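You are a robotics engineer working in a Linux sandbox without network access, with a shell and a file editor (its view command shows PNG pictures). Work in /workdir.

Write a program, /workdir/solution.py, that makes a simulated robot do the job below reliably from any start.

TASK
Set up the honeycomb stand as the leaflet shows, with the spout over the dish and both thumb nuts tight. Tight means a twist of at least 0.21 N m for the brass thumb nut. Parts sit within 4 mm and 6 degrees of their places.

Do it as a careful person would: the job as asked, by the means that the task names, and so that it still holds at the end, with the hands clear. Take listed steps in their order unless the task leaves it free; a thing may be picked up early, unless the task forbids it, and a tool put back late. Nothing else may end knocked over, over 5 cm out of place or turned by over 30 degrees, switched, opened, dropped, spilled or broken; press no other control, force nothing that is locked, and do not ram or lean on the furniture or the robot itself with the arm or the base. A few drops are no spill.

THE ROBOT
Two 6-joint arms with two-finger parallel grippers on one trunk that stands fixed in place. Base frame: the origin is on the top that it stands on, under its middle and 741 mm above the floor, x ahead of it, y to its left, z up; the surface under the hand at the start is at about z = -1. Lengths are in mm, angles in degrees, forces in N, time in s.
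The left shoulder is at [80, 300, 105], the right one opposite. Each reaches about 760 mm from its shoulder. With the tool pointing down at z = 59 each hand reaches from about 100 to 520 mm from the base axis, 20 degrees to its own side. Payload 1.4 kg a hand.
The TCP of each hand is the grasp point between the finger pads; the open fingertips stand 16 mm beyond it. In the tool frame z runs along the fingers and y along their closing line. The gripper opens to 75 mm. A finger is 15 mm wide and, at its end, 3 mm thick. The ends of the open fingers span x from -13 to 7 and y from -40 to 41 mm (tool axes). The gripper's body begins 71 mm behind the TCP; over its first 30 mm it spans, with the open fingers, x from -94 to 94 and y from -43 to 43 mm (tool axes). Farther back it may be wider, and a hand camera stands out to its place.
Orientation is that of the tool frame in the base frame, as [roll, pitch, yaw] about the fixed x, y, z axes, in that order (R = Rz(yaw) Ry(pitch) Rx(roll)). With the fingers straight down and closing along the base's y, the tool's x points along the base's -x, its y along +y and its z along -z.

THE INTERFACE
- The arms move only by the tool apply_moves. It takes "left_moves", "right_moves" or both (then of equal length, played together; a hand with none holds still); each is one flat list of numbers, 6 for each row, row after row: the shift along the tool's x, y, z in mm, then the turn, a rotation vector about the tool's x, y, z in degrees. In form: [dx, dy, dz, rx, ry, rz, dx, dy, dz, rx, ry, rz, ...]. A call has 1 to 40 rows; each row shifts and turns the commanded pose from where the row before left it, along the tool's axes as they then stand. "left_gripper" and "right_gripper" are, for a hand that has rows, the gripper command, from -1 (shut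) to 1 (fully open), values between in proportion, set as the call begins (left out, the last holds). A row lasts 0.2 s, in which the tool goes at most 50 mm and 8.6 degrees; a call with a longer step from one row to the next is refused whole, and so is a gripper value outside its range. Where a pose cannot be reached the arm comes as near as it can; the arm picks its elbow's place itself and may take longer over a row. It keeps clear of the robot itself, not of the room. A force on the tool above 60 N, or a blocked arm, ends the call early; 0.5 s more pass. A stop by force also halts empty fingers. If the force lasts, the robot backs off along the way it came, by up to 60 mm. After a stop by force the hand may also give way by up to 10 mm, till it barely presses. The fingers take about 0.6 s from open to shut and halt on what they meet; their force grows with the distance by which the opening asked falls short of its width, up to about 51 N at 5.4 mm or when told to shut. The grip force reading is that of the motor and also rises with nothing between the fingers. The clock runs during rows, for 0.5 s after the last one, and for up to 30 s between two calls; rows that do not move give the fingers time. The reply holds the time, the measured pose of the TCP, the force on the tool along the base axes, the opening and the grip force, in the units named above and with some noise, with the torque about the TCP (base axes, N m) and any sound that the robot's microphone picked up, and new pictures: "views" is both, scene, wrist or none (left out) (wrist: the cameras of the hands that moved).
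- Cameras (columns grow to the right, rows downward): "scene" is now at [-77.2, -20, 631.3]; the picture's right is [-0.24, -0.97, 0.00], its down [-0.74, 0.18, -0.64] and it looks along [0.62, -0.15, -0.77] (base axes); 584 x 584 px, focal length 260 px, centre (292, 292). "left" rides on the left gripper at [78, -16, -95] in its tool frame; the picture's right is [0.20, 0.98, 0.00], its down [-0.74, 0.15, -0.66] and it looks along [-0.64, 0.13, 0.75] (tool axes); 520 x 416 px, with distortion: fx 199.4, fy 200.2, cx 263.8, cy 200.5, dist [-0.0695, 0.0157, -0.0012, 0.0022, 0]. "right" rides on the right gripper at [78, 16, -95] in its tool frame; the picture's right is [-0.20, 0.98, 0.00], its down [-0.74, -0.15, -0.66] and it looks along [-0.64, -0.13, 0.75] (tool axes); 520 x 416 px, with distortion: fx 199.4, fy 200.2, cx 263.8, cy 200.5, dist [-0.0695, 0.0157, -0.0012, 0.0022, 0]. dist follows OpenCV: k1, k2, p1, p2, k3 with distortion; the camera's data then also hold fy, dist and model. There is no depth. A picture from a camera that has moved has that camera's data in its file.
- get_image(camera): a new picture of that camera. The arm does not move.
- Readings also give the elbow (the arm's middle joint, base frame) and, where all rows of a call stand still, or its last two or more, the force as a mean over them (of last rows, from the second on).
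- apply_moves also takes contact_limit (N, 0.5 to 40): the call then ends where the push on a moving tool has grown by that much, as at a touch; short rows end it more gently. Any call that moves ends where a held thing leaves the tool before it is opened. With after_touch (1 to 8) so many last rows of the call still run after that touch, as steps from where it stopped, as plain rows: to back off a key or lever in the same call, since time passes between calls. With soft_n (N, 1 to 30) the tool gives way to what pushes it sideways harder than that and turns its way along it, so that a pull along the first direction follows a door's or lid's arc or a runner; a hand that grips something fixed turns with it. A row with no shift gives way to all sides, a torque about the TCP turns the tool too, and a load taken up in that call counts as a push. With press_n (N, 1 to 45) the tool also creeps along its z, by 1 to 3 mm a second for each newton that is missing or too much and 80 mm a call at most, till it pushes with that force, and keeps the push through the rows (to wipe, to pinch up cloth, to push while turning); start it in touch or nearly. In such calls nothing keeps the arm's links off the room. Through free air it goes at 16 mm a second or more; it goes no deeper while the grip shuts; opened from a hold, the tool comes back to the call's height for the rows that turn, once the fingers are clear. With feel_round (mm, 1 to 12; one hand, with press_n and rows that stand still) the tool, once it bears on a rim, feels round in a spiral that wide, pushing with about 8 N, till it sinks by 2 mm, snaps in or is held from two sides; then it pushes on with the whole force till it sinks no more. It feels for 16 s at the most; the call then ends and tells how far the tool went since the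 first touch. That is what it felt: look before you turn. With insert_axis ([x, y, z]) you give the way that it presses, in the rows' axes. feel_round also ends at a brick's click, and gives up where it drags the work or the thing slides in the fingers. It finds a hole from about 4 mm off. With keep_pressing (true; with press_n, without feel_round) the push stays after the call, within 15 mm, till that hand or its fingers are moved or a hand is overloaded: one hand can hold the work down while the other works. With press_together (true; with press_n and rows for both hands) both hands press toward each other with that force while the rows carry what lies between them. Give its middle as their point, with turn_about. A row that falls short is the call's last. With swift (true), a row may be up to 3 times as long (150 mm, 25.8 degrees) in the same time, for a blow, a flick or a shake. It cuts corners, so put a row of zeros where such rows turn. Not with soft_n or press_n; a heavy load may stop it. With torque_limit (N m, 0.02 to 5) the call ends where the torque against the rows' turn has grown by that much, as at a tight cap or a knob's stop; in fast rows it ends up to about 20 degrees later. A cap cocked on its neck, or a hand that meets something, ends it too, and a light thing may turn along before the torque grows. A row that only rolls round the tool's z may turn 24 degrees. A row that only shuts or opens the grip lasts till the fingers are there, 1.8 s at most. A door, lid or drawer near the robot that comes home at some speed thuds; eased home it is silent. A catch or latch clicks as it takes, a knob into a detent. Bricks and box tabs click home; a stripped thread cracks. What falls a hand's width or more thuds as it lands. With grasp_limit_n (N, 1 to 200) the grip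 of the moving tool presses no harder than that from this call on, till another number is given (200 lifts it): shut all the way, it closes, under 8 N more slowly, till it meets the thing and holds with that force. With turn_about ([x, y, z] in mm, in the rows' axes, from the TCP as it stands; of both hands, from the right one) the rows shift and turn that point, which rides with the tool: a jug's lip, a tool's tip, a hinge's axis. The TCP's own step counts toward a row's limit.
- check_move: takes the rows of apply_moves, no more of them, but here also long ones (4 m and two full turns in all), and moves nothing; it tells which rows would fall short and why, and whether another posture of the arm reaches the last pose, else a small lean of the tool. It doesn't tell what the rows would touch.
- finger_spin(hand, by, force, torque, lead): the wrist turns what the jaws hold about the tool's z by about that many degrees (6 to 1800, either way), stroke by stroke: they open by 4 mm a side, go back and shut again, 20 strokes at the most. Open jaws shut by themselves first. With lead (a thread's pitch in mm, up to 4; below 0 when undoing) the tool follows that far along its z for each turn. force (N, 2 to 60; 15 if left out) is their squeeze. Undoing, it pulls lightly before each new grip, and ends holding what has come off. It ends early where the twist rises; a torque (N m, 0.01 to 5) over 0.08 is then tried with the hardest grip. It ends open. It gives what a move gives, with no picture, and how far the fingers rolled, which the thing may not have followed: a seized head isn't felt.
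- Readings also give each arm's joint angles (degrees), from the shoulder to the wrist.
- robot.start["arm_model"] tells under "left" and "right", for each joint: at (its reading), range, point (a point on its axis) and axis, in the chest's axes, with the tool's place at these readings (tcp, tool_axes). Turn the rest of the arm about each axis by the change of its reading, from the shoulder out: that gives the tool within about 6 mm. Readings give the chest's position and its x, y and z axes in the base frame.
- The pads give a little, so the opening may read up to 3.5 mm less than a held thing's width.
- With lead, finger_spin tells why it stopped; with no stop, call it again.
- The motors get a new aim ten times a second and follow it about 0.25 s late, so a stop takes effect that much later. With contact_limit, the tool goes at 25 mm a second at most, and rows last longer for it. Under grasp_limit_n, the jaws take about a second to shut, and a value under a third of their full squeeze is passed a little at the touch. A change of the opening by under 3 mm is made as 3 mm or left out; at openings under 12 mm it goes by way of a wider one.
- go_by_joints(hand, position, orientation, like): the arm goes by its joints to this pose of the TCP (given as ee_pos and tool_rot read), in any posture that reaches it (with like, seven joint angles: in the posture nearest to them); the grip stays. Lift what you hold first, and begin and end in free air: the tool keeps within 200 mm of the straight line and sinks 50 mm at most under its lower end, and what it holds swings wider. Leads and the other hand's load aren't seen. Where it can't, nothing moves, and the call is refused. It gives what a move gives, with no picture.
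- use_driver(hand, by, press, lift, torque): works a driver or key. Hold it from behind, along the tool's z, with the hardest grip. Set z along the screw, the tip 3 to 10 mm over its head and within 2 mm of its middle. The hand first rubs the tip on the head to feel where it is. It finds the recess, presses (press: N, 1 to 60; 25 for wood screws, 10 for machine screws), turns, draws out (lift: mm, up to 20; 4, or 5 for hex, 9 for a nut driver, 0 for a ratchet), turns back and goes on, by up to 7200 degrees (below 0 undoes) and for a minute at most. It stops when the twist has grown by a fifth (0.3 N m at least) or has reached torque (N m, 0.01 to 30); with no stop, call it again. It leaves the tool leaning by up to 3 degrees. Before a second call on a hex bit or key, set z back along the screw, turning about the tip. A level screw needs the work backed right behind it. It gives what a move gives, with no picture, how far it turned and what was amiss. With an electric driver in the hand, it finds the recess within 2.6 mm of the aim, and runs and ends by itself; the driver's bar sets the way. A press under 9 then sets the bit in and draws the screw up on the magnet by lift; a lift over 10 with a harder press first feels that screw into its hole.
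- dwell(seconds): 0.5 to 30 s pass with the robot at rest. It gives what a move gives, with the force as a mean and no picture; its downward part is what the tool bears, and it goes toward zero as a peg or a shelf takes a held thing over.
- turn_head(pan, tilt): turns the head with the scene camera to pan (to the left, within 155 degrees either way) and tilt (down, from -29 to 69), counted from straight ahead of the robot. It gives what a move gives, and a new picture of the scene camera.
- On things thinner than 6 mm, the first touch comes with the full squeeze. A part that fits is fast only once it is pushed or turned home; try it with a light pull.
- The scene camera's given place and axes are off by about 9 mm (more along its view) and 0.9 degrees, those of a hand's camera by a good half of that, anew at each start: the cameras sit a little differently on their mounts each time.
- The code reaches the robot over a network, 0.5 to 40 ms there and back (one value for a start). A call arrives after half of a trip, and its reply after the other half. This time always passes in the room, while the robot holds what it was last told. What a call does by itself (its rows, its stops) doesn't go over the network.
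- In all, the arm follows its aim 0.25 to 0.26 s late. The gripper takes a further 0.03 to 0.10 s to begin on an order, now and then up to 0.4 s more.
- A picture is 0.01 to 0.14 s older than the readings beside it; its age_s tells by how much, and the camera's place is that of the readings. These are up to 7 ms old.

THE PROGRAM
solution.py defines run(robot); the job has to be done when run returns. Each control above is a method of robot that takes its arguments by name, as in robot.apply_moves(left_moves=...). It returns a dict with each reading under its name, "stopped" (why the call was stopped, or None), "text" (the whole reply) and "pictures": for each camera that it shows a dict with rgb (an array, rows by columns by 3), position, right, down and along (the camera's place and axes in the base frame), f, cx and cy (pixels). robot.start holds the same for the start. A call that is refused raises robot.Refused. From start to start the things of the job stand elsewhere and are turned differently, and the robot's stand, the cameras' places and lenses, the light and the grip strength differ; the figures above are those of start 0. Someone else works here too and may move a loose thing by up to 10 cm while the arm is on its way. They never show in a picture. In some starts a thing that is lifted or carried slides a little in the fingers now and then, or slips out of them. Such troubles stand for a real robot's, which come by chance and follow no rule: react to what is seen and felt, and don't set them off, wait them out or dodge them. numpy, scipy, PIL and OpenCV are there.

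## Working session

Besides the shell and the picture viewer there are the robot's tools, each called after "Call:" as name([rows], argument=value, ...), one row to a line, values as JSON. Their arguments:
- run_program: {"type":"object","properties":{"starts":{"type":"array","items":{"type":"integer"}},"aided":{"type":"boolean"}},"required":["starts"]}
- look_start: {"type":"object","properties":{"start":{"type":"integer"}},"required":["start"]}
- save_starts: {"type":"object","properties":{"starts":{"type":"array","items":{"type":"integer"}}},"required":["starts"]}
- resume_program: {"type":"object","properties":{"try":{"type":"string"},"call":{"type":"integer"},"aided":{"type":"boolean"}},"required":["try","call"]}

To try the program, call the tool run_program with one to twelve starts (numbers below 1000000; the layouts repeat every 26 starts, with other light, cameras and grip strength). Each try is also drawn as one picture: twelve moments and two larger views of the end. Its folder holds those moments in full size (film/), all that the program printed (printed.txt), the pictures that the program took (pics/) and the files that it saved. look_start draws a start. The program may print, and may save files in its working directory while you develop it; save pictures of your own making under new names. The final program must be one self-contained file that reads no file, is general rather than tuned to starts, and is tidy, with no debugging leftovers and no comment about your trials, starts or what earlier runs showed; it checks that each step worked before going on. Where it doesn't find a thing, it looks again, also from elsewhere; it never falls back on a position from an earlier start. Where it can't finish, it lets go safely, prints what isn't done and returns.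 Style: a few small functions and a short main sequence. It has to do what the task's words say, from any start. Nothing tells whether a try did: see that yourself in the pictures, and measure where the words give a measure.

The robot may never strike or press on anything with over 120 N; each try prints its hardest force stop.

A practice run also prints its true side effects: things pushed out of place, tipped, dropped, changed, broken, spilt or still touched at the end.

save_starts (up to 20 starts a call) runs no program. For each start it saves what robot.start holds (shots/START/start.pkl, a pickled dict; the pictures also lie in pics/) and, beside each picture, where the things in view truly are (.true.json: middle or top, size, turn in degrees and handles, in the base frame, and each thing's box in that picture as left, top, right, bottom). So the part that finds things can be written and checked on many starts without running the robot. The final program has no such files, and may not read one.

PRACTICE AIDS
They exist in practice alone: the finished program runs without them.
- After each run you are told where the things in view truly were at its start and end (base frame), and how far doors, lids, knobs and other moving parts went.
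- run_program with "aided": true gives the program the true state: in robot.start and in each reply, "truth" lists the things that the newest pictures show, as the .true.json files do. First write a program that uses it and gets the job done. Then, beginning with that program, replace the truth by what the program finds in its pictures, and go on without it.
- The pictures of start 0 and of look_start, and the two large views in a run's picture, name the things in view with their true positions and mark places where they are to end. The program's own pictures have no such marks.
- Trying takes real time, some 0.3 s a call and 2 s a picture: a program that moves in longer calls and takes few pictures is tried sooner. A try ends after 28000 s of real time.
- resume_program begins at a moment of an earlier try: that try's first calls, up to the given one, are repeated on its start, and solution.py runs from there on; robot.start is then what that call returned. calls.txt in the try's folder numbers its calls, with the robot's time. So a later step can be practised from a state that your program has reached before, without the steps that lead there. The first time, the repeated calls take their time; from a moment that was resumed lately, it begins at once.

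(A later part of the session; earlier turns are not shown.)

View /workdir/tmp/a.png

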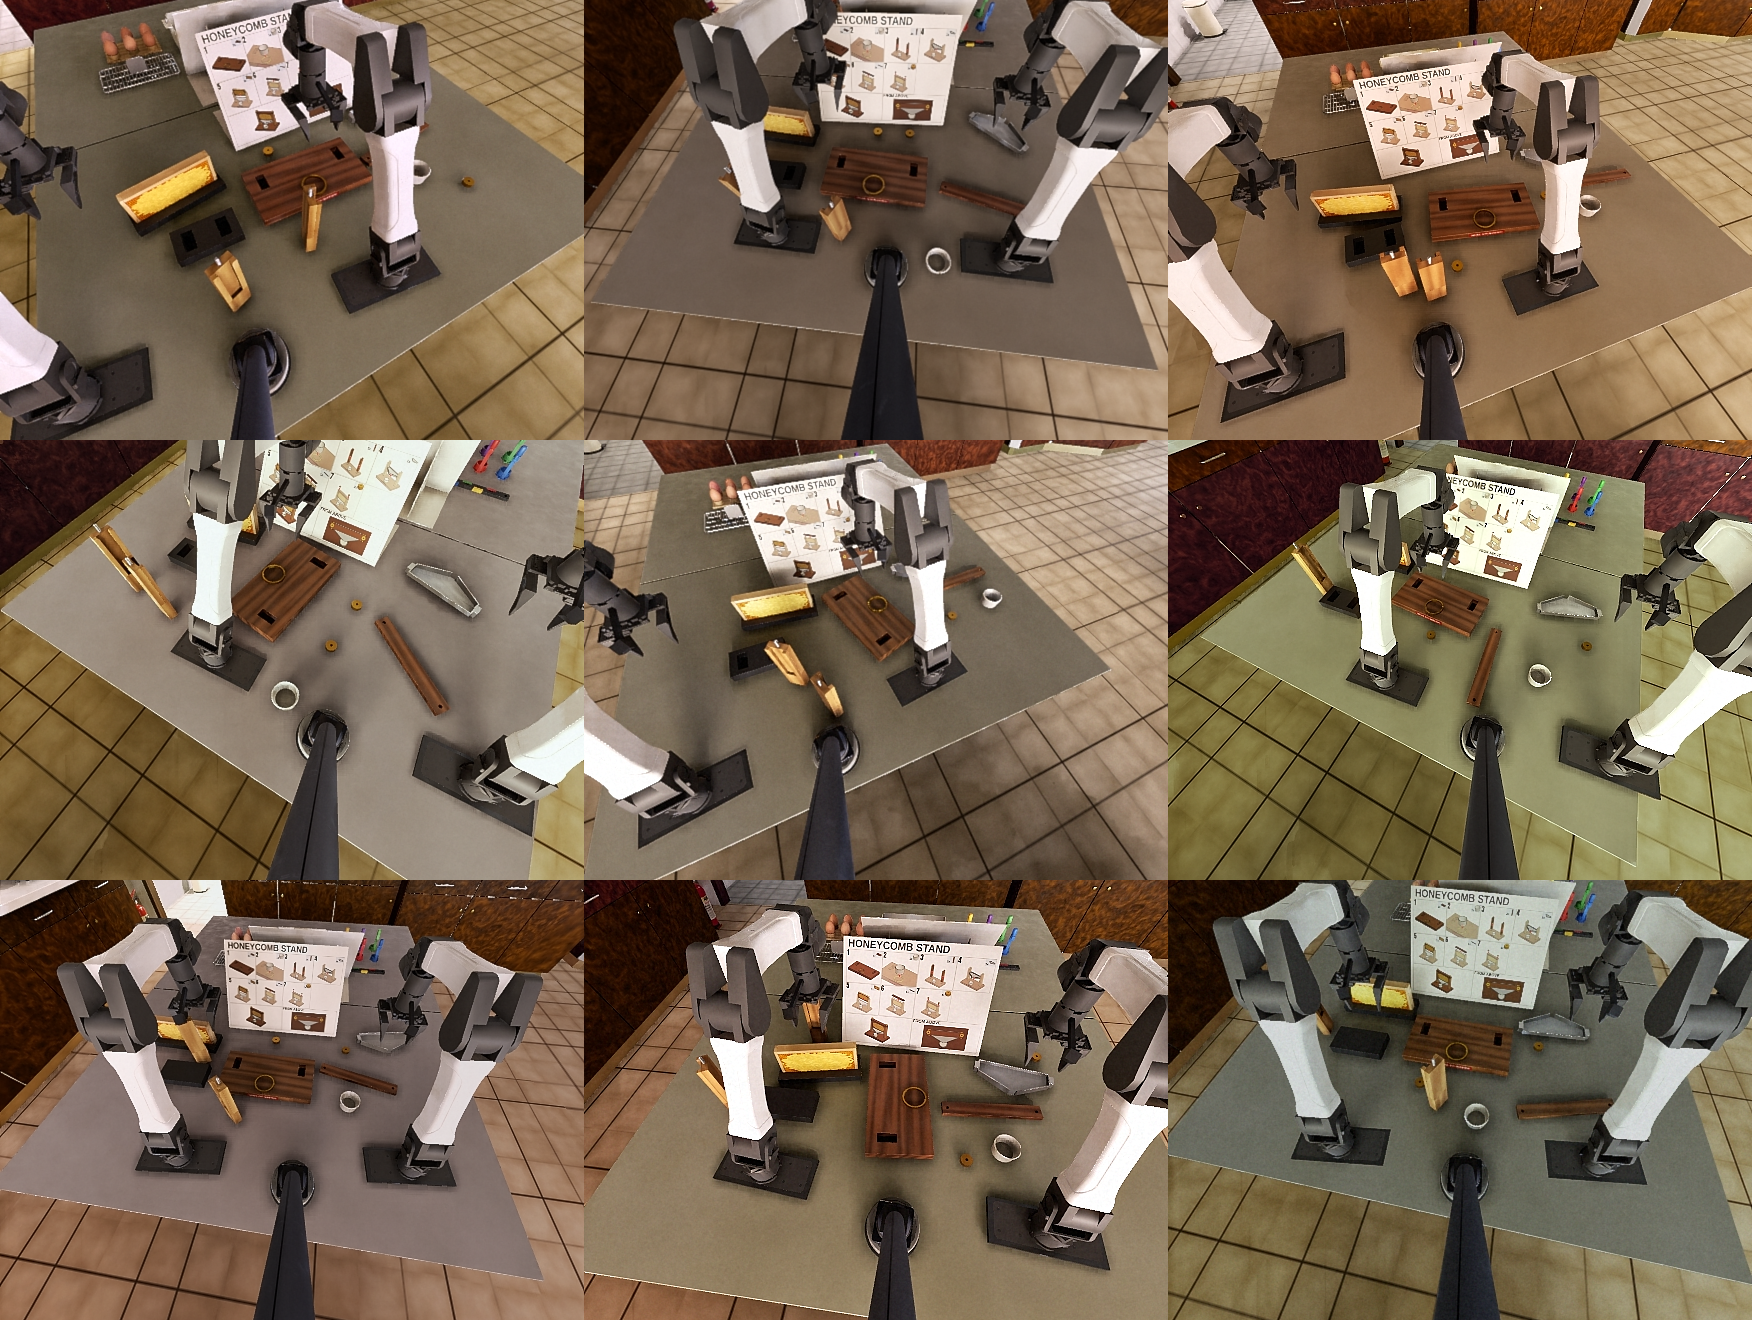

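```bash
cd /workdir; python3 -c "
from PIL import Image
W=Image.new('RGB',(584*3,440*3))
for i,s in enumerate([10,11,12,13,14,17,22,24,25]):
    W.paste(Image.open(f'shots/{s}/pics/000_scene.png').crop((0,100,584,540)),((i%3)*584,(i//3)*440))
W.save('tmp/a.png')"
python3 -c "
import pickle
for s in range(26):
    d=pickle.load(open(f'shots/{s}/start.pkl','rb'))
    print(s,d['left_ee_pos'],d['right_ee_pos'],d['head pan, tilt'],d['chest position'],d['pictures']['scene']['position'],d['pictures']['scene']['f'],d['pictures']['left']['f'],d['pictures']['left']['dist'][:2])
"
```

```text
0 [396.0, 296.7, 102.4] [398.3, -295.6, 119.8] [-13.6, 50.0] [-0.2, 0.1, 104.8] [-77.2 -20.  631.3] 260.5 199.4 [-0.0695  0.0157]
1 [397.7, 296.5, 109.4] [396.8, -295.9, 117.6] [-21.9, 53.8] [-0.1, 0.0, 105.0] [-84.9 -30.1 625.9] 295.5 199.4 [-0.0695  0.0157]
2 [386.5, 221.0, 145.0] [398.0, -296.1, 122.3] [6.4, 63.7] [0.0, 0.0, 105.1] [-92.5   7.5 612.9] 232.9 199.4 [-0.0695  0.0157]
3 [396.4, 296.7, 109.9] [396.7, -296.7, 117.9] [-16.9, 50.8] [-0.1, 0.1, 105.0] [-79.3 -24.5 630.1] 259.1 199.4 [-0.0695  0.0157]
4 [397.9, 296.4, 106.1] [397.0, -296.6, 117.4] [26.9, 62.8] [0.2, 0.1, 105.0] [-98.3  31.4 614. ] 277.1 199.4 [-0.0695  0.0157]
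5 [397.2, 296.3, 109.5] [397.0, -296.6, 117.6] [-27.2, 57.8] [0.2, -0.1, 105.0] [-92.6 -34.7 620.3] 235.8 199.4 [-0.0695  0.0157]
6 [396.0, 296.3, 110.0] [396.9, -296.7, 117.9] [19.6, 58.2] [0.1, -0.0, 104.9] [-89.   25.3 619.8] 224.2 199.4 [-0.0695  0.0157]
7 [399.1, 300.0, 145.5] [396.7, -297.3, 117.3] [2.7, 55.4] [0.1, -0.1, 105.0] [-81.1   3.7 623.7] 218.5 199.4 [-0.0695  0.0157]
8 [400.9, 297.3, 128.1] [397.9, -296.5, 117.3] [11.7, 52.6] [-0.1, 0.1, 104.8] [-79.5  16.6 627.4] 271.9 199.4 [-0.0695  0.0157]
9 [397.6, 296.4, 122.4] [397.1, -296.5, 123.5] [4.1, 59.3] [0.1, 0.2, 105.1] [-86.3   5.2 618.3] 248.4 199.4 [-0.0695  0.0157]
10 [396.9, 296.9, 106.8] [397.1, -296.5, 117.8] [15.0, 55.8] [-0.1, -0.1, 105.1] [-84.1  20.3 623.1] 237.8 199.4 [-0.0695  0.0157]
11 [293.3, 375.7, 114.9] [397.2, -296.8, 116.7] [-4.2, 48.9] [0.3, 0.0, 105.0] [-73.9  -6.3 633. ] 222.6 199.4 [-0.0695  0.0157]
12 [398.1, 297.1, 111.8] [395.0, -297.0, 120.5] [-9.2, 53.8] [-0.1, -0.1, 104.9] [-80.1 -12.9 625.9] 256.4 199.4 [-0.0695  0.0157]
13 [258.5, 478.3, 110.1] [396.5, -296.7, 117.7] [7.4, 61.2] [0.1, -0.1, 105.0] [-89.2   9.3 616. ] 270.8 199.4 [-0.0695  0.0157]
14 [397.0, 296.7, 132.2] [396.3, -296.8, 118.6] [7.5, 57.7] [-0.0, 0.0, 105.0] [-84.5   9.9 620.5] 254.9 199.4 [-0.0695  0.0157]
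15 [397.9, 298.4, 123.0] [397.5, -297.1, 117.3] [-4.6, 62.9] [-0.0, -0.0, 105.0] [-91.2  -5.6 613.8] 281.8 199.4 [-0.0695  0.0157]
16 [397.0, 296.5, 109.1] [397.7, -296.7, 116.9] [2.9, 59.1] [-0.0, -0.2, 104.9] [-85.9   3.8 618.6] 268.7 199.4 [-0.0695  0.0157]
17 [398.8, 297.5, 122.9] [399.7, -296.6, 126.0] [0.9, 55.5] [-0.1, -0.1, 104.9] [-81.2   1.3 623.5] 279.8 199.4 [-0.0695  0.0157]
18 [285.6, 441.9, 133.8] [395.7, -296.6, 118.9] [5.0, 54.9] [-0.0, -0.1, 105.1] [-80.7   7.  624.4] 296.4 199.4 [-0.0695  0.0157]
19 [397.6, 296.8, 110.0] [396.9, -296.3, 117.8] [16.9, 63.7] [-0.1, 0.1, 105.2] [-95.   19.7 612.9] 228.7 199.4 [-0.0695  0.0157]
20 [393.1, 296.4, 114.3] [395.6, -296.4, 121.8] [-3.1, 55.4] [0.0, -0.0, 104.9] [-81.1  -4.3 623.6] 257.0 199.4 [-0.0695  0.0157]
21 [397.0, 296.7, 109.7] [397.5, -296.4, 117.4] [1.9, 54.6] [-0.1, -0.0, 105.0] [-80.2   2.7 624.7] 283.9 199.4 [-0.0695  0.0157]
22 [396.0, 296.8, 115.7] [396.4, -296.6, 123.5] [-3.8, 50.4] [0.1, -0.1, 105.0] [-75.4  -5.6 630.6] 288.7 199.4 [-0.0695  0.0157]
23 [396.7, 296.5, 109.8] [396.4, -296.3, 117.6] [-5.0, 48.2] [0.0, -0.1, 105.1] [-73.2  -7.7 634.1] 225.1 199.4 [-0.0695  0.0157]
24 [397.2, 295.9, 109.6] [397.0, -296.2, 117.7] [4.3, 55.2] [-0.0, -0.0, 105.0] [-80.9   5.8 623.9] 294.1 199.4 [-0.0695  0.0157]
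25 [399.4, 297.1, 120.8] [396.5, -297.0, 118.5] [4.7, 56.9] [-0.0, 0.1, 105.0] [-83.2   6.3 621.5] 293.7 199.4 [-0.0695  0.0157]
```

View /workdir/tmp/a.png

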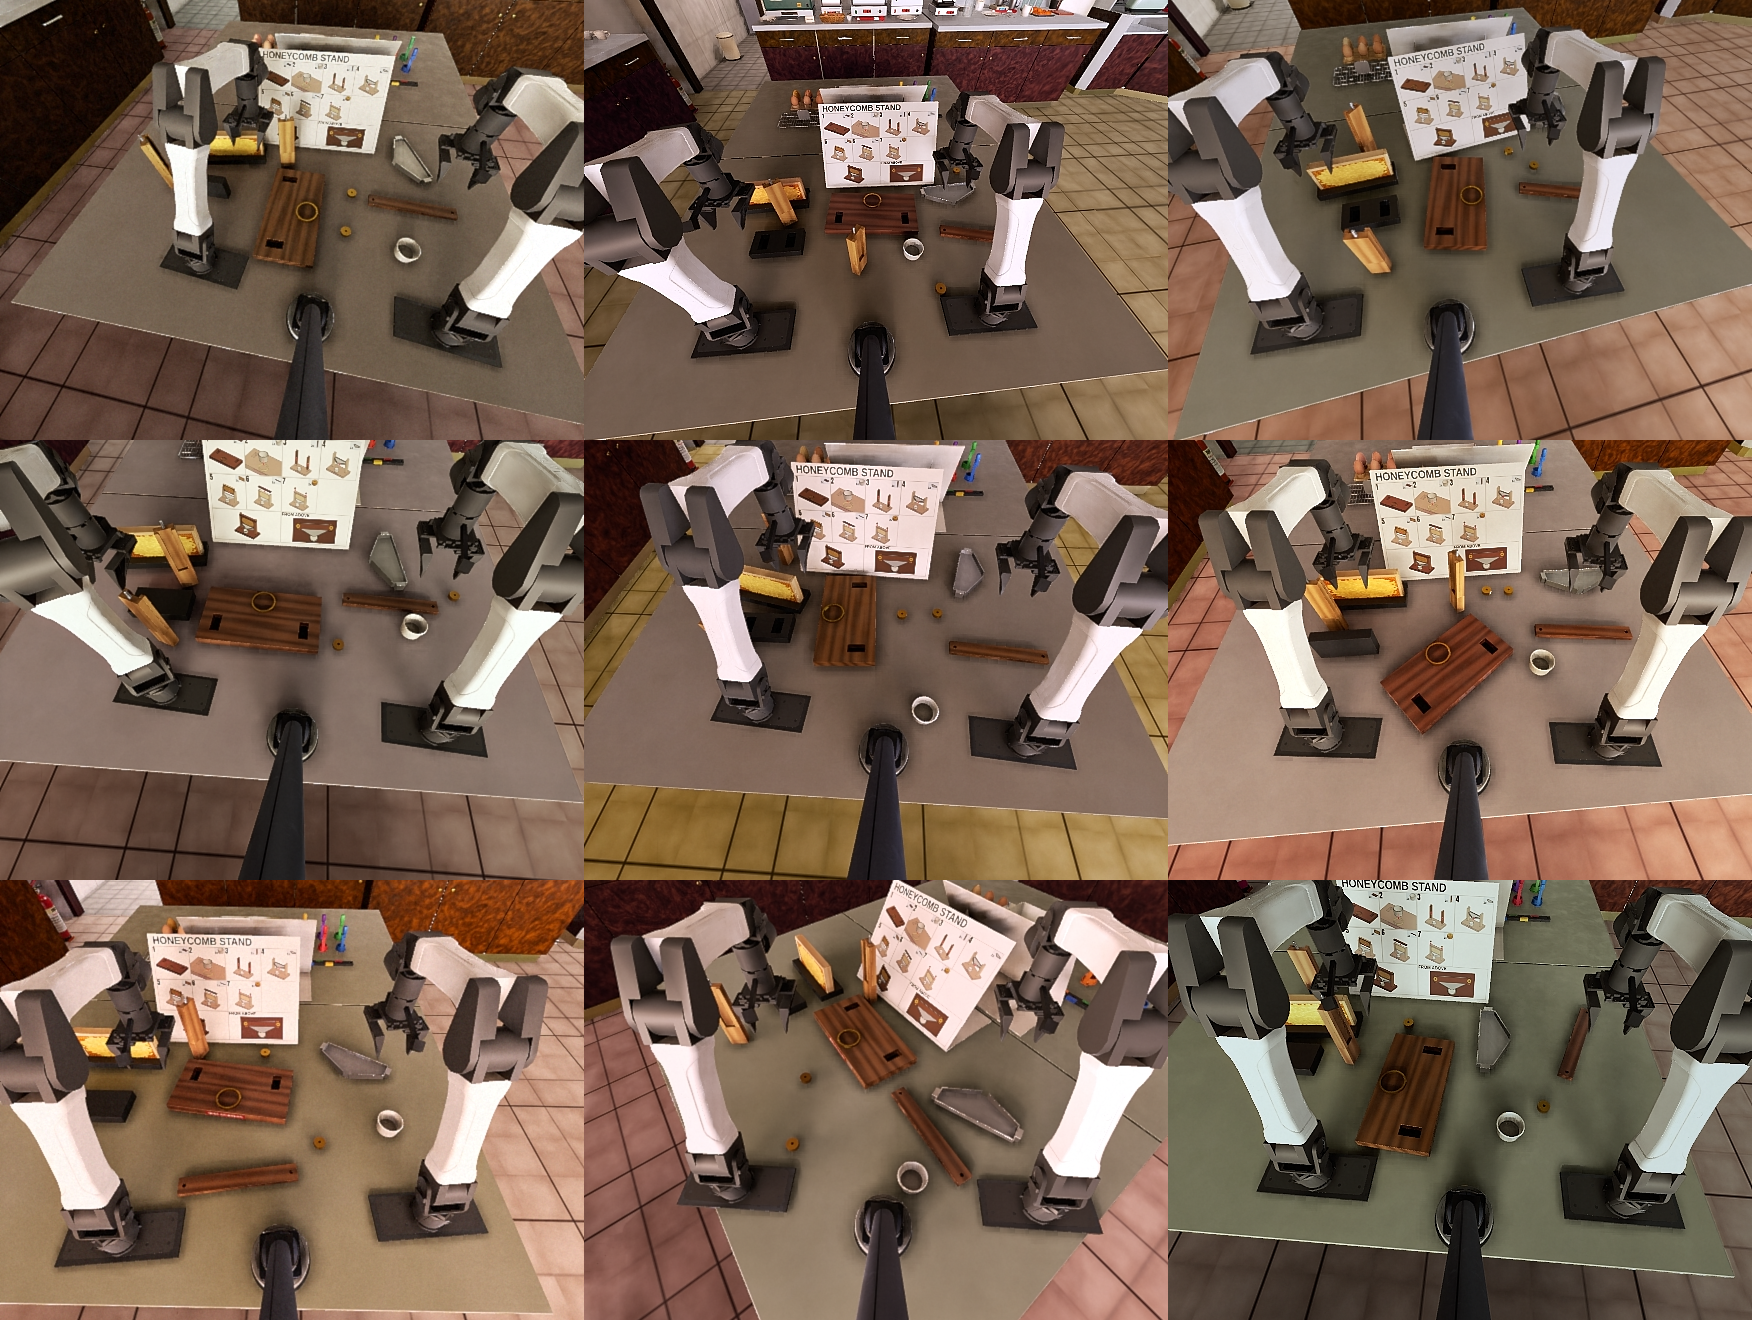

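```bash
cd /workdir; mkdir -p dev; cat > dev/kin0.py <<'E'
import numpy as np, pickle
from scipy.spatial.transform import Rotation as Rot
def fk_model(m,q):
    T=np.eye(4); pts=[];axs=[]
    for i in range(7):
        a=np.array(m['axis'][i]);p=np.array(m['point'][i])
        pts.append(T[:3,:3]@p+T[:3,3]); axs.append(T[:3,:3]@a)
        if not a.any(): continue
        a=a/np.linalg.norm(a)
        R=Rot.from_rotvec(a*np.radians(q[i]-m['at'][i])).as_matrix()
        S=np.eye(4);S[:3,:3]=R;S[:3,3]=p-R@p
        T=T@S
    E=np.eye(4);E[:3,:3]=np.array(m['tool_axes']).T;E[:3,3]=m['tcp']
    return T@E,np.array(pts),np.array(axs)
if __name__=='__main__':
    np.set_printoptions(precision=3,suppress=True)
    for s in (0,2,13):
        d=pickle.load(open(f'shots/{s}/start.pkl','rb'))
        for h in('left','right'):
            T,p,a=fk_model(d['arm_model'][h],[0,0,0,90,0,90,0])
            print(s,h,d['arm_model'][h]['range']);print(T[:3]);print(np.c_[p,a])
E
python3 dev/kin0.py
```

```text
0 left [[-148.0, 173.0], [-88.0, 118.0], [0.0, 0.0], [2.0, 175.0], [-88.0, 88.0], [2.0, 178.0], [-118.0, 118.0]]
[[ -0.      0.      1.    565.331]
 [  0.      1.     -0.    299.932]
 [ -1.      0.     -0.    279.928]]
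[[ 60.    300.    -40.9     0.      0.     -1.   ]
 [ 80.001 299.936  -0.      0.      1.      0.   ]
 [ 80.001 299.936  -0.      0.      0.      0.   ]
 [ 79.956 299.928 264.018   0.      1.      0.   ]
 [325.033 299.946 323.997   0.      1.      0.   ]
 [399.007 299.996 363.484  -0.     -0.      1.   ]
 [434.28  299.949 324.001  -1.      0.      0.   ]]
0 right [[-148.0, 173.0], [-88.0, 118.0], [0.0, 0.0], [2.0, 175.0], [-88.0, 88.0], [2.0, 178.0], [-118.0, 118.0]]
[[   0.       0.       1.     565.226]
 [   0.       1.      -0.    -299.977]
 [  -1.      -0.       0.     280.089]]
[[  60.    -300.     -40.9      0.       0.       1.   ]
 [  80.001 -299.964   -0.       0.       1.       0.   ]
 [  80.001 -299.964    0.       0.       0.       0.   ]
 [  80.006 -300.015  264.047    0.       1.       0.   ]
 [ 324.952 -299.979  323.997    0.       1.       0.   ]
 [ 398.868 -299.989  363.498    0.      -0.      -1.   ]
 [ 434.182 -299.949  323.996    1.      -0.       0.   ]]
2 left [[-148.0, 173.0], [-88.0, 118.0], [0.0, 0.0], [2.0, 175.0], [-88.0, 88.0], [2.0, 178.0], [-118.0, 118.0]]
[[ -0.     -0.      1.    565.246]
 [ -0.      1.      0.    300.045]
 [ -1.     -0.     -0.    279.959]]
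[[ 60.    300.    -40.9     0.      0.     -1.   ]
 [ 80.024 300.03    0.     -0.      1.      0.   ]
 [ 80.024 300.03    0.      0.      0.      0.   ]
 [ 79.966 299.981 264.004  -0.      1.     -0.   ]
 [324.969 299.952 323.988  -0.      1.     -0.   ]
 [398.968 299.965 363.523   0.      0.      1.   ]
 [434.214 299.975 323.978  -1.     -0.      0.   ]]
2 right [[-148.0, 173.0], [-88.0, 118.0], [0.0, 0.0], [2.0, 175.0], [-88.0, 88.0], [2.0, 178.0], [-118.0, 118.0]]
[[   0.       0.       1.     565.2  ]
 [   0.       1.       0.    -299.961]
 [  -1.       0.       0.     280.115]]
[[  60.    -300.     -40.9      0.       0.       1.   ]
 [  80.001 -299.947    0.       0.       1.       0.   ]
 [  80.001 -299.947    0.       0.       0.       0.   ]
 [  79.927 -299.99   264.051    0.       1.       0.   ]
 [ 324.931 -299.934  324.028    0.       1.       0.   ]
 [ 398.926 -300.014  363.573   -0.      -0.      -1.   ]
 [ 434.254 -300.037  324.099    1.       0.       0.   ]]
13 left [[-148.0, 173.0], [-88.0, 118.0], [0.0, 0.0], [2.0, 175.0], [-88.0, 88.0], [2.0, 178.0], [-118.0, 118.0]]
[[  0.     -0.      1.    565.196]
 [ -0.      1.      0.    300.022]
 [ -1.     -0.      0.    280.041]]
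[[ 60.    300.    -40.9     0.      0.     -1.   ]
 [ 80.042 299.972   0.     -0.      1.      0.   ]
 [ 80.042 299.972   0.      0.      0.      0.   ]
 [ 79.955 300.018 263.988  -0.      1.      0.   ]
 [324.905 299.979 324.027  -0.      1.     -0.   ]
 [398.866 300.011 363.641  -0.     -0.      1.   ]
 [434.217 300.007 324.038  -1.     -0.     -0.   ]]
13 right [[-148.0, 173.0], [-88.0, 118.0], [0.0, 0.0], [2.0, 175.0], [-88.0, 88.0], [2.0, 178.0], [-118.0, 118.0]]
[[  -0.      -0.       1.     565.298]
 [  -0.       1.       0.    -299.989]
 [  -1.      -0.      -0.     279.985]]
[[  60.    -300.     -40.9      0.       0.       1.   ]
 [  80.    -300.022    0.       0.       1.       0.   ]
 [  80.    -300.022    0.       0.       0.       0.   ]
 [  80.001 -299.947  264.037    0.       1.       0.   ]
 [ 325.03  -299.985  324.016    0.       1.       0.   ]
 [ 399.037 -300.007  363.463   -0.      -0.      -1.   ]
 [ 434.328 -299.943  324.013    1.       0.      -0.   ]]
```

```bash
cd /workdir; cat > dev/kin.py <<'E'
import numpy as np
from scipy.spatial.transform import Rotation as Rot
SIDE = {"left": 1, "right": -1}
def rot(v): return Rot.from_rotvec(np.radians(v)).as_matrix()
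def pose(R=np.eye(3), p=(0, 0, 0)):
    T = np.eye(4); T[:3, :3] = R; T[:3, 3] = p; return T
def inv(T): return pose(T[:3, :3].T, -T[:3, :3].T @ T[:3, 3])
def joints_of(reply, hand):
    a = reply[hand + "_joint angles"]; s = SIDE[hand]
    return np.array([-s * a[0], a[1], a[3] - 90, a[4], s * (a[5] - 90), -s * a[6]])
def limits(hand):
    return np.array([[-173, 148] if hand == "left" else [-148, 173], [-88, 118], [-88, 85], [-88, 88], [-88, 88], [-118, 118]], float)
OFF = [(60, 0, 64), (20, 0, 41), (0, 0, 264), (245, 0, 60), (74, 0, 0), (0, 0, 0)]
AX = np.array([(0, 0, 1), (0, 1, 0), (0, 1, 0), (0, 1, 0), (0, 0, 1), (1, 0, 0)], float)
FLANGE = pose([[0, 0, 1], [0, 1, 0], [-1, 0, 0]], (166.25, 0, -44))
def fk(hand, q, links=False):
    T = pose(p=(0, 300 * SIDE[hand], 0)); L = []
    for o, a, x in zip(OFF, AX, q):
        T = T @ pose(rot(a * x), o); L.append(T)
    return L + [T @ FLANGE] if links else T @ FLANGE
def ik(hand, T):
    W = T @ inv(FLANGE)
    w = W[:3, 3] - (60, 300 * SIDE[hand], 105)
    q1 = np.arctan2(w[1], w[0]); Rz = rot([0, 0, np.degrees(q1)])
    w = Rz.T @ w; R = Rz.T @ W[:3, :3]
    q5 = np.arcsin(np.clip(R[1, 0], -1, 1)); pitch = np.arctan2(-R[2, 0], R[0, 0])
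    q6 = np.arctan2(-R[1, 2], R[1, 1])
    r, z = w[0] - 20 - 74 * np.cos(pitch), w[2] + 74 * np.sin(pitch)
    a, b = 264, np.hypot(245, 60); d = np.hypot(r, z)
    if d > a + b - 0.5 or d < 20: return None
    q2 = np.arctan2(r, z) - np.arccos((a * a + d * d - b * b) / (2 * a * d))
    fore = np.arctan2(-(z - a * np.cos(q2)), r - a * np.sin(q2)) + np.arctan2(60, 245)
    return np.degrees([q1, q2, fore - q2, pitch - fore, q5, q6])
def margin(hand, T):
    q = ik(hand, T)
    if q is None: return -99
    L = limits(hand); return min((q - L[:, 0]).min(), (L[:, 1] - q).min())
DOWN = np.diag([-1., 1, -1])
def tool(p, az, lean=0, roll=0):
    return pose(rot([0, 0, az]) @ rot([0, -lean, 0]) @ DOWN @ rot([0, 0, roll]), p)
def read_pose(r, hand):
    return pose(Rot.from_euler("xyz", r[hand + "_tool_rot"], degrees=True).as_matrix(), r[hand + "_ee_pos"])
E
cat > tmp/t.py <<'E'
import sys; sys.path.insert(0,'dev')
from kin import *
import pickle
np.set_printoptions(precision=2,suppress=True,linewidth=200)
for s in (0,2,13):
    d=pickle.load(open(f'shots/{s}/start.pkl','rb'))
    for h in SIDE:
        q=joints_of(d,h); T=read_pose(d,h)
        print(q, ik(h,T), fk(h,q)[:3,3]-T[:3,3])
print('lean range; rows z, cols r')
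rs=range(50,751,50)
print('    ',' '.join(f'{r:9d}' for r in rs))
for z in (10,50,100,150,200,220,250,300,350,400):
    row=[]
    for r in rs:
        ok=[l for l in range(-60,121) if margin('left',tool((60+r,300,z),0,l))>0]
        row.append(f'{min(ok):4d}:{max(ok):4d}' if ok else '    -    ')
    print(f'{z:4d}',' '.join(row))
E
python3 tmp/t.py
```

```text
[ -0.4  25.8 -11.7  77.6  -0.2  -0.4] [ -0.4   25.79 -11.7   77.61  -0.21  -0.4 ] [ 0.02  0.07 -0.05]
[  0.5  26.1 -16.2  81.4   0.5   0.2] [  0.47  26.09 -16.16  81.37   0.5    0.17] [0.05 0.16 0.08]
[-11.9  26.4 -22.3  87.6  -0.3 -11.9] [-11.93  26.35 -22.24  87.57  -0.25 -11.92] [ 0.12  0.01 -0.02]
[  0.4  26.  -16.6  81.8   0.4   0.3] [  0.46  25.95 -16.55  81.8    0.31   0.36] [ 0.2  -0.15 -0.11]
[36.2  5.7 12.  71.5  0.4 36. ] [36.12  5.67 11.97 71.56  0.41 35.92] [-0.11  0.38 -0.27]
[  0.4  26.7 -16.4  82.1   0.3   0.5] [  0.35  26.73 -16.4   82.07   0.32   0.45] [-0.14  0.3   0.18]
lean range; rows z, cols r
            50       100       150       200       250       300       350       400       450       500       550       600       650       700       750
  10  -60:  28  -60:  38  -60:  50  -49:  53  -39:  58  -30:  67  -22:  78  -13:  81   -4:  84    8:  89   19:  93   31:  99   42: 107   55: 120   72: 114
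  50  -60:  31  -60:  43  -49:  53  -39:  66  -31:  66  -24:  73  -16:  84   -8:  86    0:  89   11:  93   22:  97   33: 103   45: 110   57: 120   74: 118
 100  -27:  31  -32:  50  -29:  60  -25:  71  -20:  78  -14:  82   -8:  93   -1:  94    6:  96   16:  99   27: 102   38: 107   49: 114   61: 120   77: 120
 150   29:  31    1:  50   -7:  67   -9:  78   -7:  91   -4:  93    1: 101    7: 101   13: 102   23: 105   33: 108   43: 112   54: 119   65: 120   81: 120
 200     -       22:  50   11:  75    7:  86    6: 103    7: 104   11: 110   15: 109   21: 109   30: 111   40: 114   49: 118   59: 120   71: 120   87: 120
 220     -       29:  50   18:  75   12:  90   11: 107   12: 109   15: 113   19: 112   25: 112   33: 114   42: 116   52: 120   62: 120   74: 120   90: 120
 250     -       37:  50   26:  75   21:  96   18: 114   18: 118   20: 118   24: 116   30: 116   38: 117   47: 120   56: 120   66: 120   78: 120   95: 120
 300     -       47:  50   38:  75   33: 108   30: 120   29: 120   30: 120   34: 120   39: 120   47: 120   55: 120   64: 120   73: 120   85: 120  107: 120
 350     -         -       49:  75   43: 120   40: 120   40: 120   41: 120   44: 120   50: 120   57: 120   64: 120   72: 120   81: 120   94: 120     -    
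 400     -         -       58:  75   53: 120   51: 120   50: 120   51: 120   55: 120   60: 120   66: 120   73: 120   81: 120   91: 120  106: 120     -    
```

```bash
cd /workdir; cat > dev/explore_common.py <<'E'

import pickle, time, os
LOG=[]
class Arm:
    def __init__(s, robot, hand):
        s.robot, s.hand = robot, hand
        s.r = robot.start; s.cmd = read_pose(s.r, hand)
    def rows(s, poses):
        out=[]
        for T in poses:
            D = inv(s.cmd) @ T
            out += list(D[:3,3]) + list(Rot.from_matrix(D[:3,:3]).as_rotvec(degrees=True)); s.cmd = T
        return [float(x) for x in out]
    def play(s, poses, **kw):
        for i in range(0,len(poses),40):
            s.r = s.robot.apply_moves(**{s.hand+'_moves': s.rows(poses[i:i+40])}, **kw)
            if s.r['stopped']: print('STOP', s.r['stopped'])
        M = read_pose(s.r, s.hand); D = inv(s.cmd)@M
        print(s.hand, 't', s.r['time_s'], 'pos', M[:3,3], 'err', (M[:3,3]-s.cmd[:3,3]).round(1), 'dq', (joints_of(s.r,s.hand)-ik(s.hand,s.cmd)).round(2), 'F', s.r[s.hand+'_force'], s.r[s.hand+'_wrist_torque'], s.r[s.hand+'_gripper_width'])
        return s.r
    def goto(s, T, step=30, **kw):
        assert margin(s.hand,T)>0, (margin(s.hand,T), ik(s.hand,T))
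        q0, q1 = ik(s.hand, s.cmd), ik(s.hand, T)
        n=1
        while True:
            P=[fk(s.hand,q0+(q1-q0)*k/n) for k in range(n+1)]
            if all(np.linalg.norm((inv(a)@b)[:3,3])<step and Rot.from_matrix((inv(a)@b)[:3,:3]).magnitude()<np.radians(7) for a,b in zip(P,P[1:])): break
            n+=1
        return s.play(P[1:]+[T], **kw)
    def snap(s, tag=''):
        t=time.time()
        r = s.robot.get_image(camera=s.hand); r['tag']=tag; r['cmd']=s.cmd; LOG.append(r)
        return r
def save():
    pickle.dump(LOG, open('log.pkl','wb'))
E
cat dev/kin.py dev/explore_common.py > solution.py; cat >> solution.py <<'E'
def run(robot):
    print(os.getcwd(), os.listdir('.'), os.cpu_count())
    LOG.append(robot.start)
    L, R = Arm(robot,'left'), Arm(robot,'right')
    for i in range(3): R.play([R.cmd])
    print(R.r['text']); print(R.r.keys())
    for i in range(6): R.play([pose(p=(0,0,2))@R.cmd])
    for i in range(6): R.play([pose(p=(0,0,-2))@R.cmd])
    for i in range(6): R.play([pose(p=(0,2,0))@R.cmd])
    for i in range(6): R.play([pose(p=(0,-2,0))@R.cmd])
    def at(a,p,lean,roll=0,tag=''):
        az=np.degrees(np.arctan2(p[1]-300*SIDE[a.hand],p[0]-60))
        T=tool(p,az,lean,roll)
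        while margin(a.hand,T)<2 and lean<100:
            lean+=1; T=tool(p,az,lean,roll)
        a.goto(T); return a.snap(tag)
    r=at(R,(430,-250,90),10,tag='gutter'); print(r['text']); print(r.keys())
    at(R,(480,-250,70),10,tag='gutter')
    at(R,(510,-250,60),15,tag='gutter')
    at(R,(500,-330,55),15,tag='gutter')
    at(R,(462,-200,60),10,80,tag='gutter')
    at(R,(462,-300,60),10,-80,tag='gutter')
    at(R,(440,-250,70),45,tag='gutter')
    at(R,(400,-190,40),0,tag='nut')
    at(R,(400,-190,70),40,tag='nut')
    at(R,(240,-240,60),0,tag='bar')
    at(R,(220,-130,50),0,tag='bar')
    at(R,(170,-30,90),0,tag='dish')
    at(R,(300,-200,150),10,tag='')
    at(R,(400,-50,80),10,tag='slot')
    at(R,(360,50,90),10,tag='ring')
    at(R,(520,-100,200),35,tag='leaf')
    at(R,(560,-80,270),60,tag='leaf')
    at(R,(600,-70,300),70,tag='leaf')
    at(R,(590,30,300),75,tag='leaf')
    at(R,(540,-70,160),45,tag='leaf')
    at(R,(550,50,220),60,tag='leaf')
    at(R,(400,-300,250),40,tag='')
    at(L,(380,280,280),35,tag='')
    at(L,(600,150,300),70,tag='leaf')
    at(L,(570,140,230),60,tag='leaf')
    at(L,(540,130,170),50,tag='leaf')
    at(L,(520,300,170),25,tag='frame')
    at(L,(540,220,150),25,tag='frame')
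    at(L,(400,280,280),35,tag='')
    at(L,(430,460,280),35,tag='post')
    at(L,(300,280,290),35,tag='')
    at(L,(190,60,270),25,tag='post')
    at(L,(300,280,290),35,tag='')
    LOG.append(robot.get_image(camera='scene'))
    save()
E
```

```text
(no output)
```

Call:
run_program(starts=[9], aided=true)

```text
start 9: the program ran to its end; ended at 89 s after 94 calls; force stops 0; side effects: none; picture: runs/004_start9/film.png
truly, at the start (base frame, mm): honeycomb stand base middle [368.0, 36.0, 17.0], turned -97.0 degrees; grooved post middle [182.0, 78.0, 104.0], turned 56.0 degrees; grooved post middle [408.0, 451.0, 104.0], turned -83.0 degrees; honey dish middle [142.0, -21.0, 17.0], turned 176.0 degrees; honey gutter middle [462.0, -250.0, 11.0], turned 86.0 degrees; honeycomb frame middle [513.0, 302.0, 56.0], turned -96.0 degrees; top bar middle [185.0, -251.0, 6.0], turned 98.0 degrees; brass thumb nut middle [377.0, -198.0, 8.0], turned 130.0 degrees; brass thumb nut middle [232.0, 134.0, 8.0], turned -122.0 degrees; post holder middle [353.0, 330.0, 14.0], turned 83.0 degrees; comb holder middle [513.0, 302.0, 11.0], turned -96.0 degrees; honeycomb stand leaflet middle [659.0, 1.0, 132.0], turned -97.0 degrees
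truly, at the end (base frame, mm): honeycomb stand base middle [368.0, 36.0, 17.0], turned -97.0 degrees; grooved post middle [182.0, 77.0, 104.0], turned 59.0 degrees; grooved post middle [408.0, 451.0, 104.0], turned -83.0 degrees; honey dish middle [142.0, -21.0, 17.0], turned 176.0 degrees; honey gutter middle [462.0, -250.0, 11.0], turned 86.0 degrees; honeycomb frame middle [513.0, 302.0, 56.0], turned -96.0 degrees; top bar middle [185.0, -251.0, 6.0], turned 98.0 degrees; brass thumb nut middle [377.0, -198.0, 8.0], turned 130.0 degrees; brass thumb nut middle [232.0, 134.0, 8.0], turned -122.0 degrees; post holder middle [353.0, 330.0, 14.0], turned 83.0 degrees; comb holder middle [513.0, 302.0, 11.0], turned -96.0 degrees; honeycomb stand leaflet middle [659.0, 1.0, 132.0], turned -97.0 degrees
4  1.19 -0.3   0.3 ] F [-2.6, -1.5, -1.1] [-0.01, -0.01, -0.03] 75.0
right t 55.1 pos [560.8 -79.5 267. ] err [ 0.8  0.5 -3. ] dq [ 0.05  0.57 -0.54  0.56 -0.3   0.4 ] F [-2.9, -0.5, -2.4] [0.0, -0.05, -0.06] 75.0
right t 56.3 pos [596.8 -68.8 302.2] err [-3.2  1.2  2.2] dq [ 0.23 -0.59  0.36  0.13 -0.1   0.2 ] F [-1.3, -0.4, -0.3] [0.01, -0.01, -0.04] 75.0
right t 57.9 pos [588.9  28.7 301.6] err [-1.1 -1.3  1.6] dq [-0.11 -0.43  0.17  0.26  0.1   0.3 ] F [0.8, -1.4, -0.5] [-0.03, -0.02, 0.0] 75.0
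right t 60.0 pos [541.5 -67.6 157.6] err [ 1.5  2.4 -2.4] dq [ 0.2   0.52 -0.19 -0.44 -0.2   0.1 ] F [1.3, 1.1, 0.0] [-0.03, -0.07, -0.04] 75.0
right t 61.8 pos [549.7  49.  220.2] err [-0.3 -1.   0.2] dq [-0.04  0.03 -0.34  0.61 -0.1   0.2 ] F [-1.4, -1.5, -0.6] [0.0, 0.0, 0.0] 75.0
right t 65.5 pos [ 400.6 -299.8  249.6] err [ 0.6  0.2 -0.4] dq [ 0.1  -0.16  0.36 -0.5  -0.2   0.2 ] F [1.0, 0.4, 0.6] [-0.04, -0.02, -0.07] 75.0
left t 67.5 pos [381.7 280.3 279.1] err [ 1.7  0.3 -0.9] dq [ 0.08  0.59 -0.51  0.31 -0.1  -0.1 ] F [0.7, -0.6, 0.3] [0.02, 0.04, -0.03] 75.0
left t 70.2 pos [598.9 151.6 301.4] err [-1.1  1.6  1.4] dq [ 0.12 -0.39  0.38 -0.09 -0.1  -0.1 ] F [-0.2, -0.2, -0.3] [0.01, 0.01, 0.03] 75.0
left t 71.6 pos [573.5 140.8 228.6] err [ 3.5  0.8 -1.4] dq [ 0.32  0.69 -0.48 -0.21 -0.3  -0.1 ] F [2.6, -0.4, 1.9] [-0.01, 0.05, 0.0] 75.0
left t 73.0 pos [541.8 130.5 171.3] err [1.8 0.5 1.3] dq [ 0.1  -0.02  0.1  -0.58  0.   -0.  ] F [-2.9, 1.7, -1.8] [-0.02, -0.02, -0.01] 75.0
left t 74.9 pos [520.4 297.9 172.1] err [ 0.4 -2.1  2.1] dq [-0.3  -0.39  0.31 -0.42  0.1   0.  ] F [2.4, -1.1, 0.6] [-0.01, 0.0, -0.01] 75.0
left t 76.3 pos [539.7 218.5 151.4] err [-0.3 -1.5  1.4] dq [-0.14 -0.29  0.29 -0.2  -0.1  -0.3 ] F [-2.6, 0.5, -1.3] [0.02, -0.02, 0.03] 75.0
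left t 78.6 pos [402.2 278.8 280.1] err [ 2.2 -1.2  0.1] dq [-0.13  0.31 -0.23 -0.28 -0.1  -0.2 ] F [1.0, -0.6, 0.9] [-0.03, -0.01, 0.01] 75.0
left t 80.8 pos [429.1 459.5 280.6] err [-0.9 -0.5  0.6] dq [-0.09 -0.28  0.22 -0.05 -0.    0.2 ] F [-0.6, -1.2, -1.0] [0.02, -0.01, 0.0] 75.0
left t 83.3 pos [299.1 279.3 288.3] err [-0.9 -0.7 -1.7] dq [-0.14 -0.44  0.79 -0.35  0.   -0.1 ] F [0.0, 0.6, -2.2] [-0.04, -0.06, 0.02] 75.0
left t 86.1 pos [190.3  60.4 270.3] err [0.3 0.4 0.3] dq [ 0.16 -0.2   0.03 -0.03  0.   -0.  ] F [-0.2, 1.4, -0.6] [-0.02, -0.02, 0.0] 75.0
left t 89.0 pos [298.9 279.4 289.1] err [-1.1 -0.6 -0.9] dq [-0.24 -0.14  0.29  0.05  0.   -0.1 ] F [1.9, 2.1, 1.5] [-0.04, 0.05, -0.05] 75.0
```

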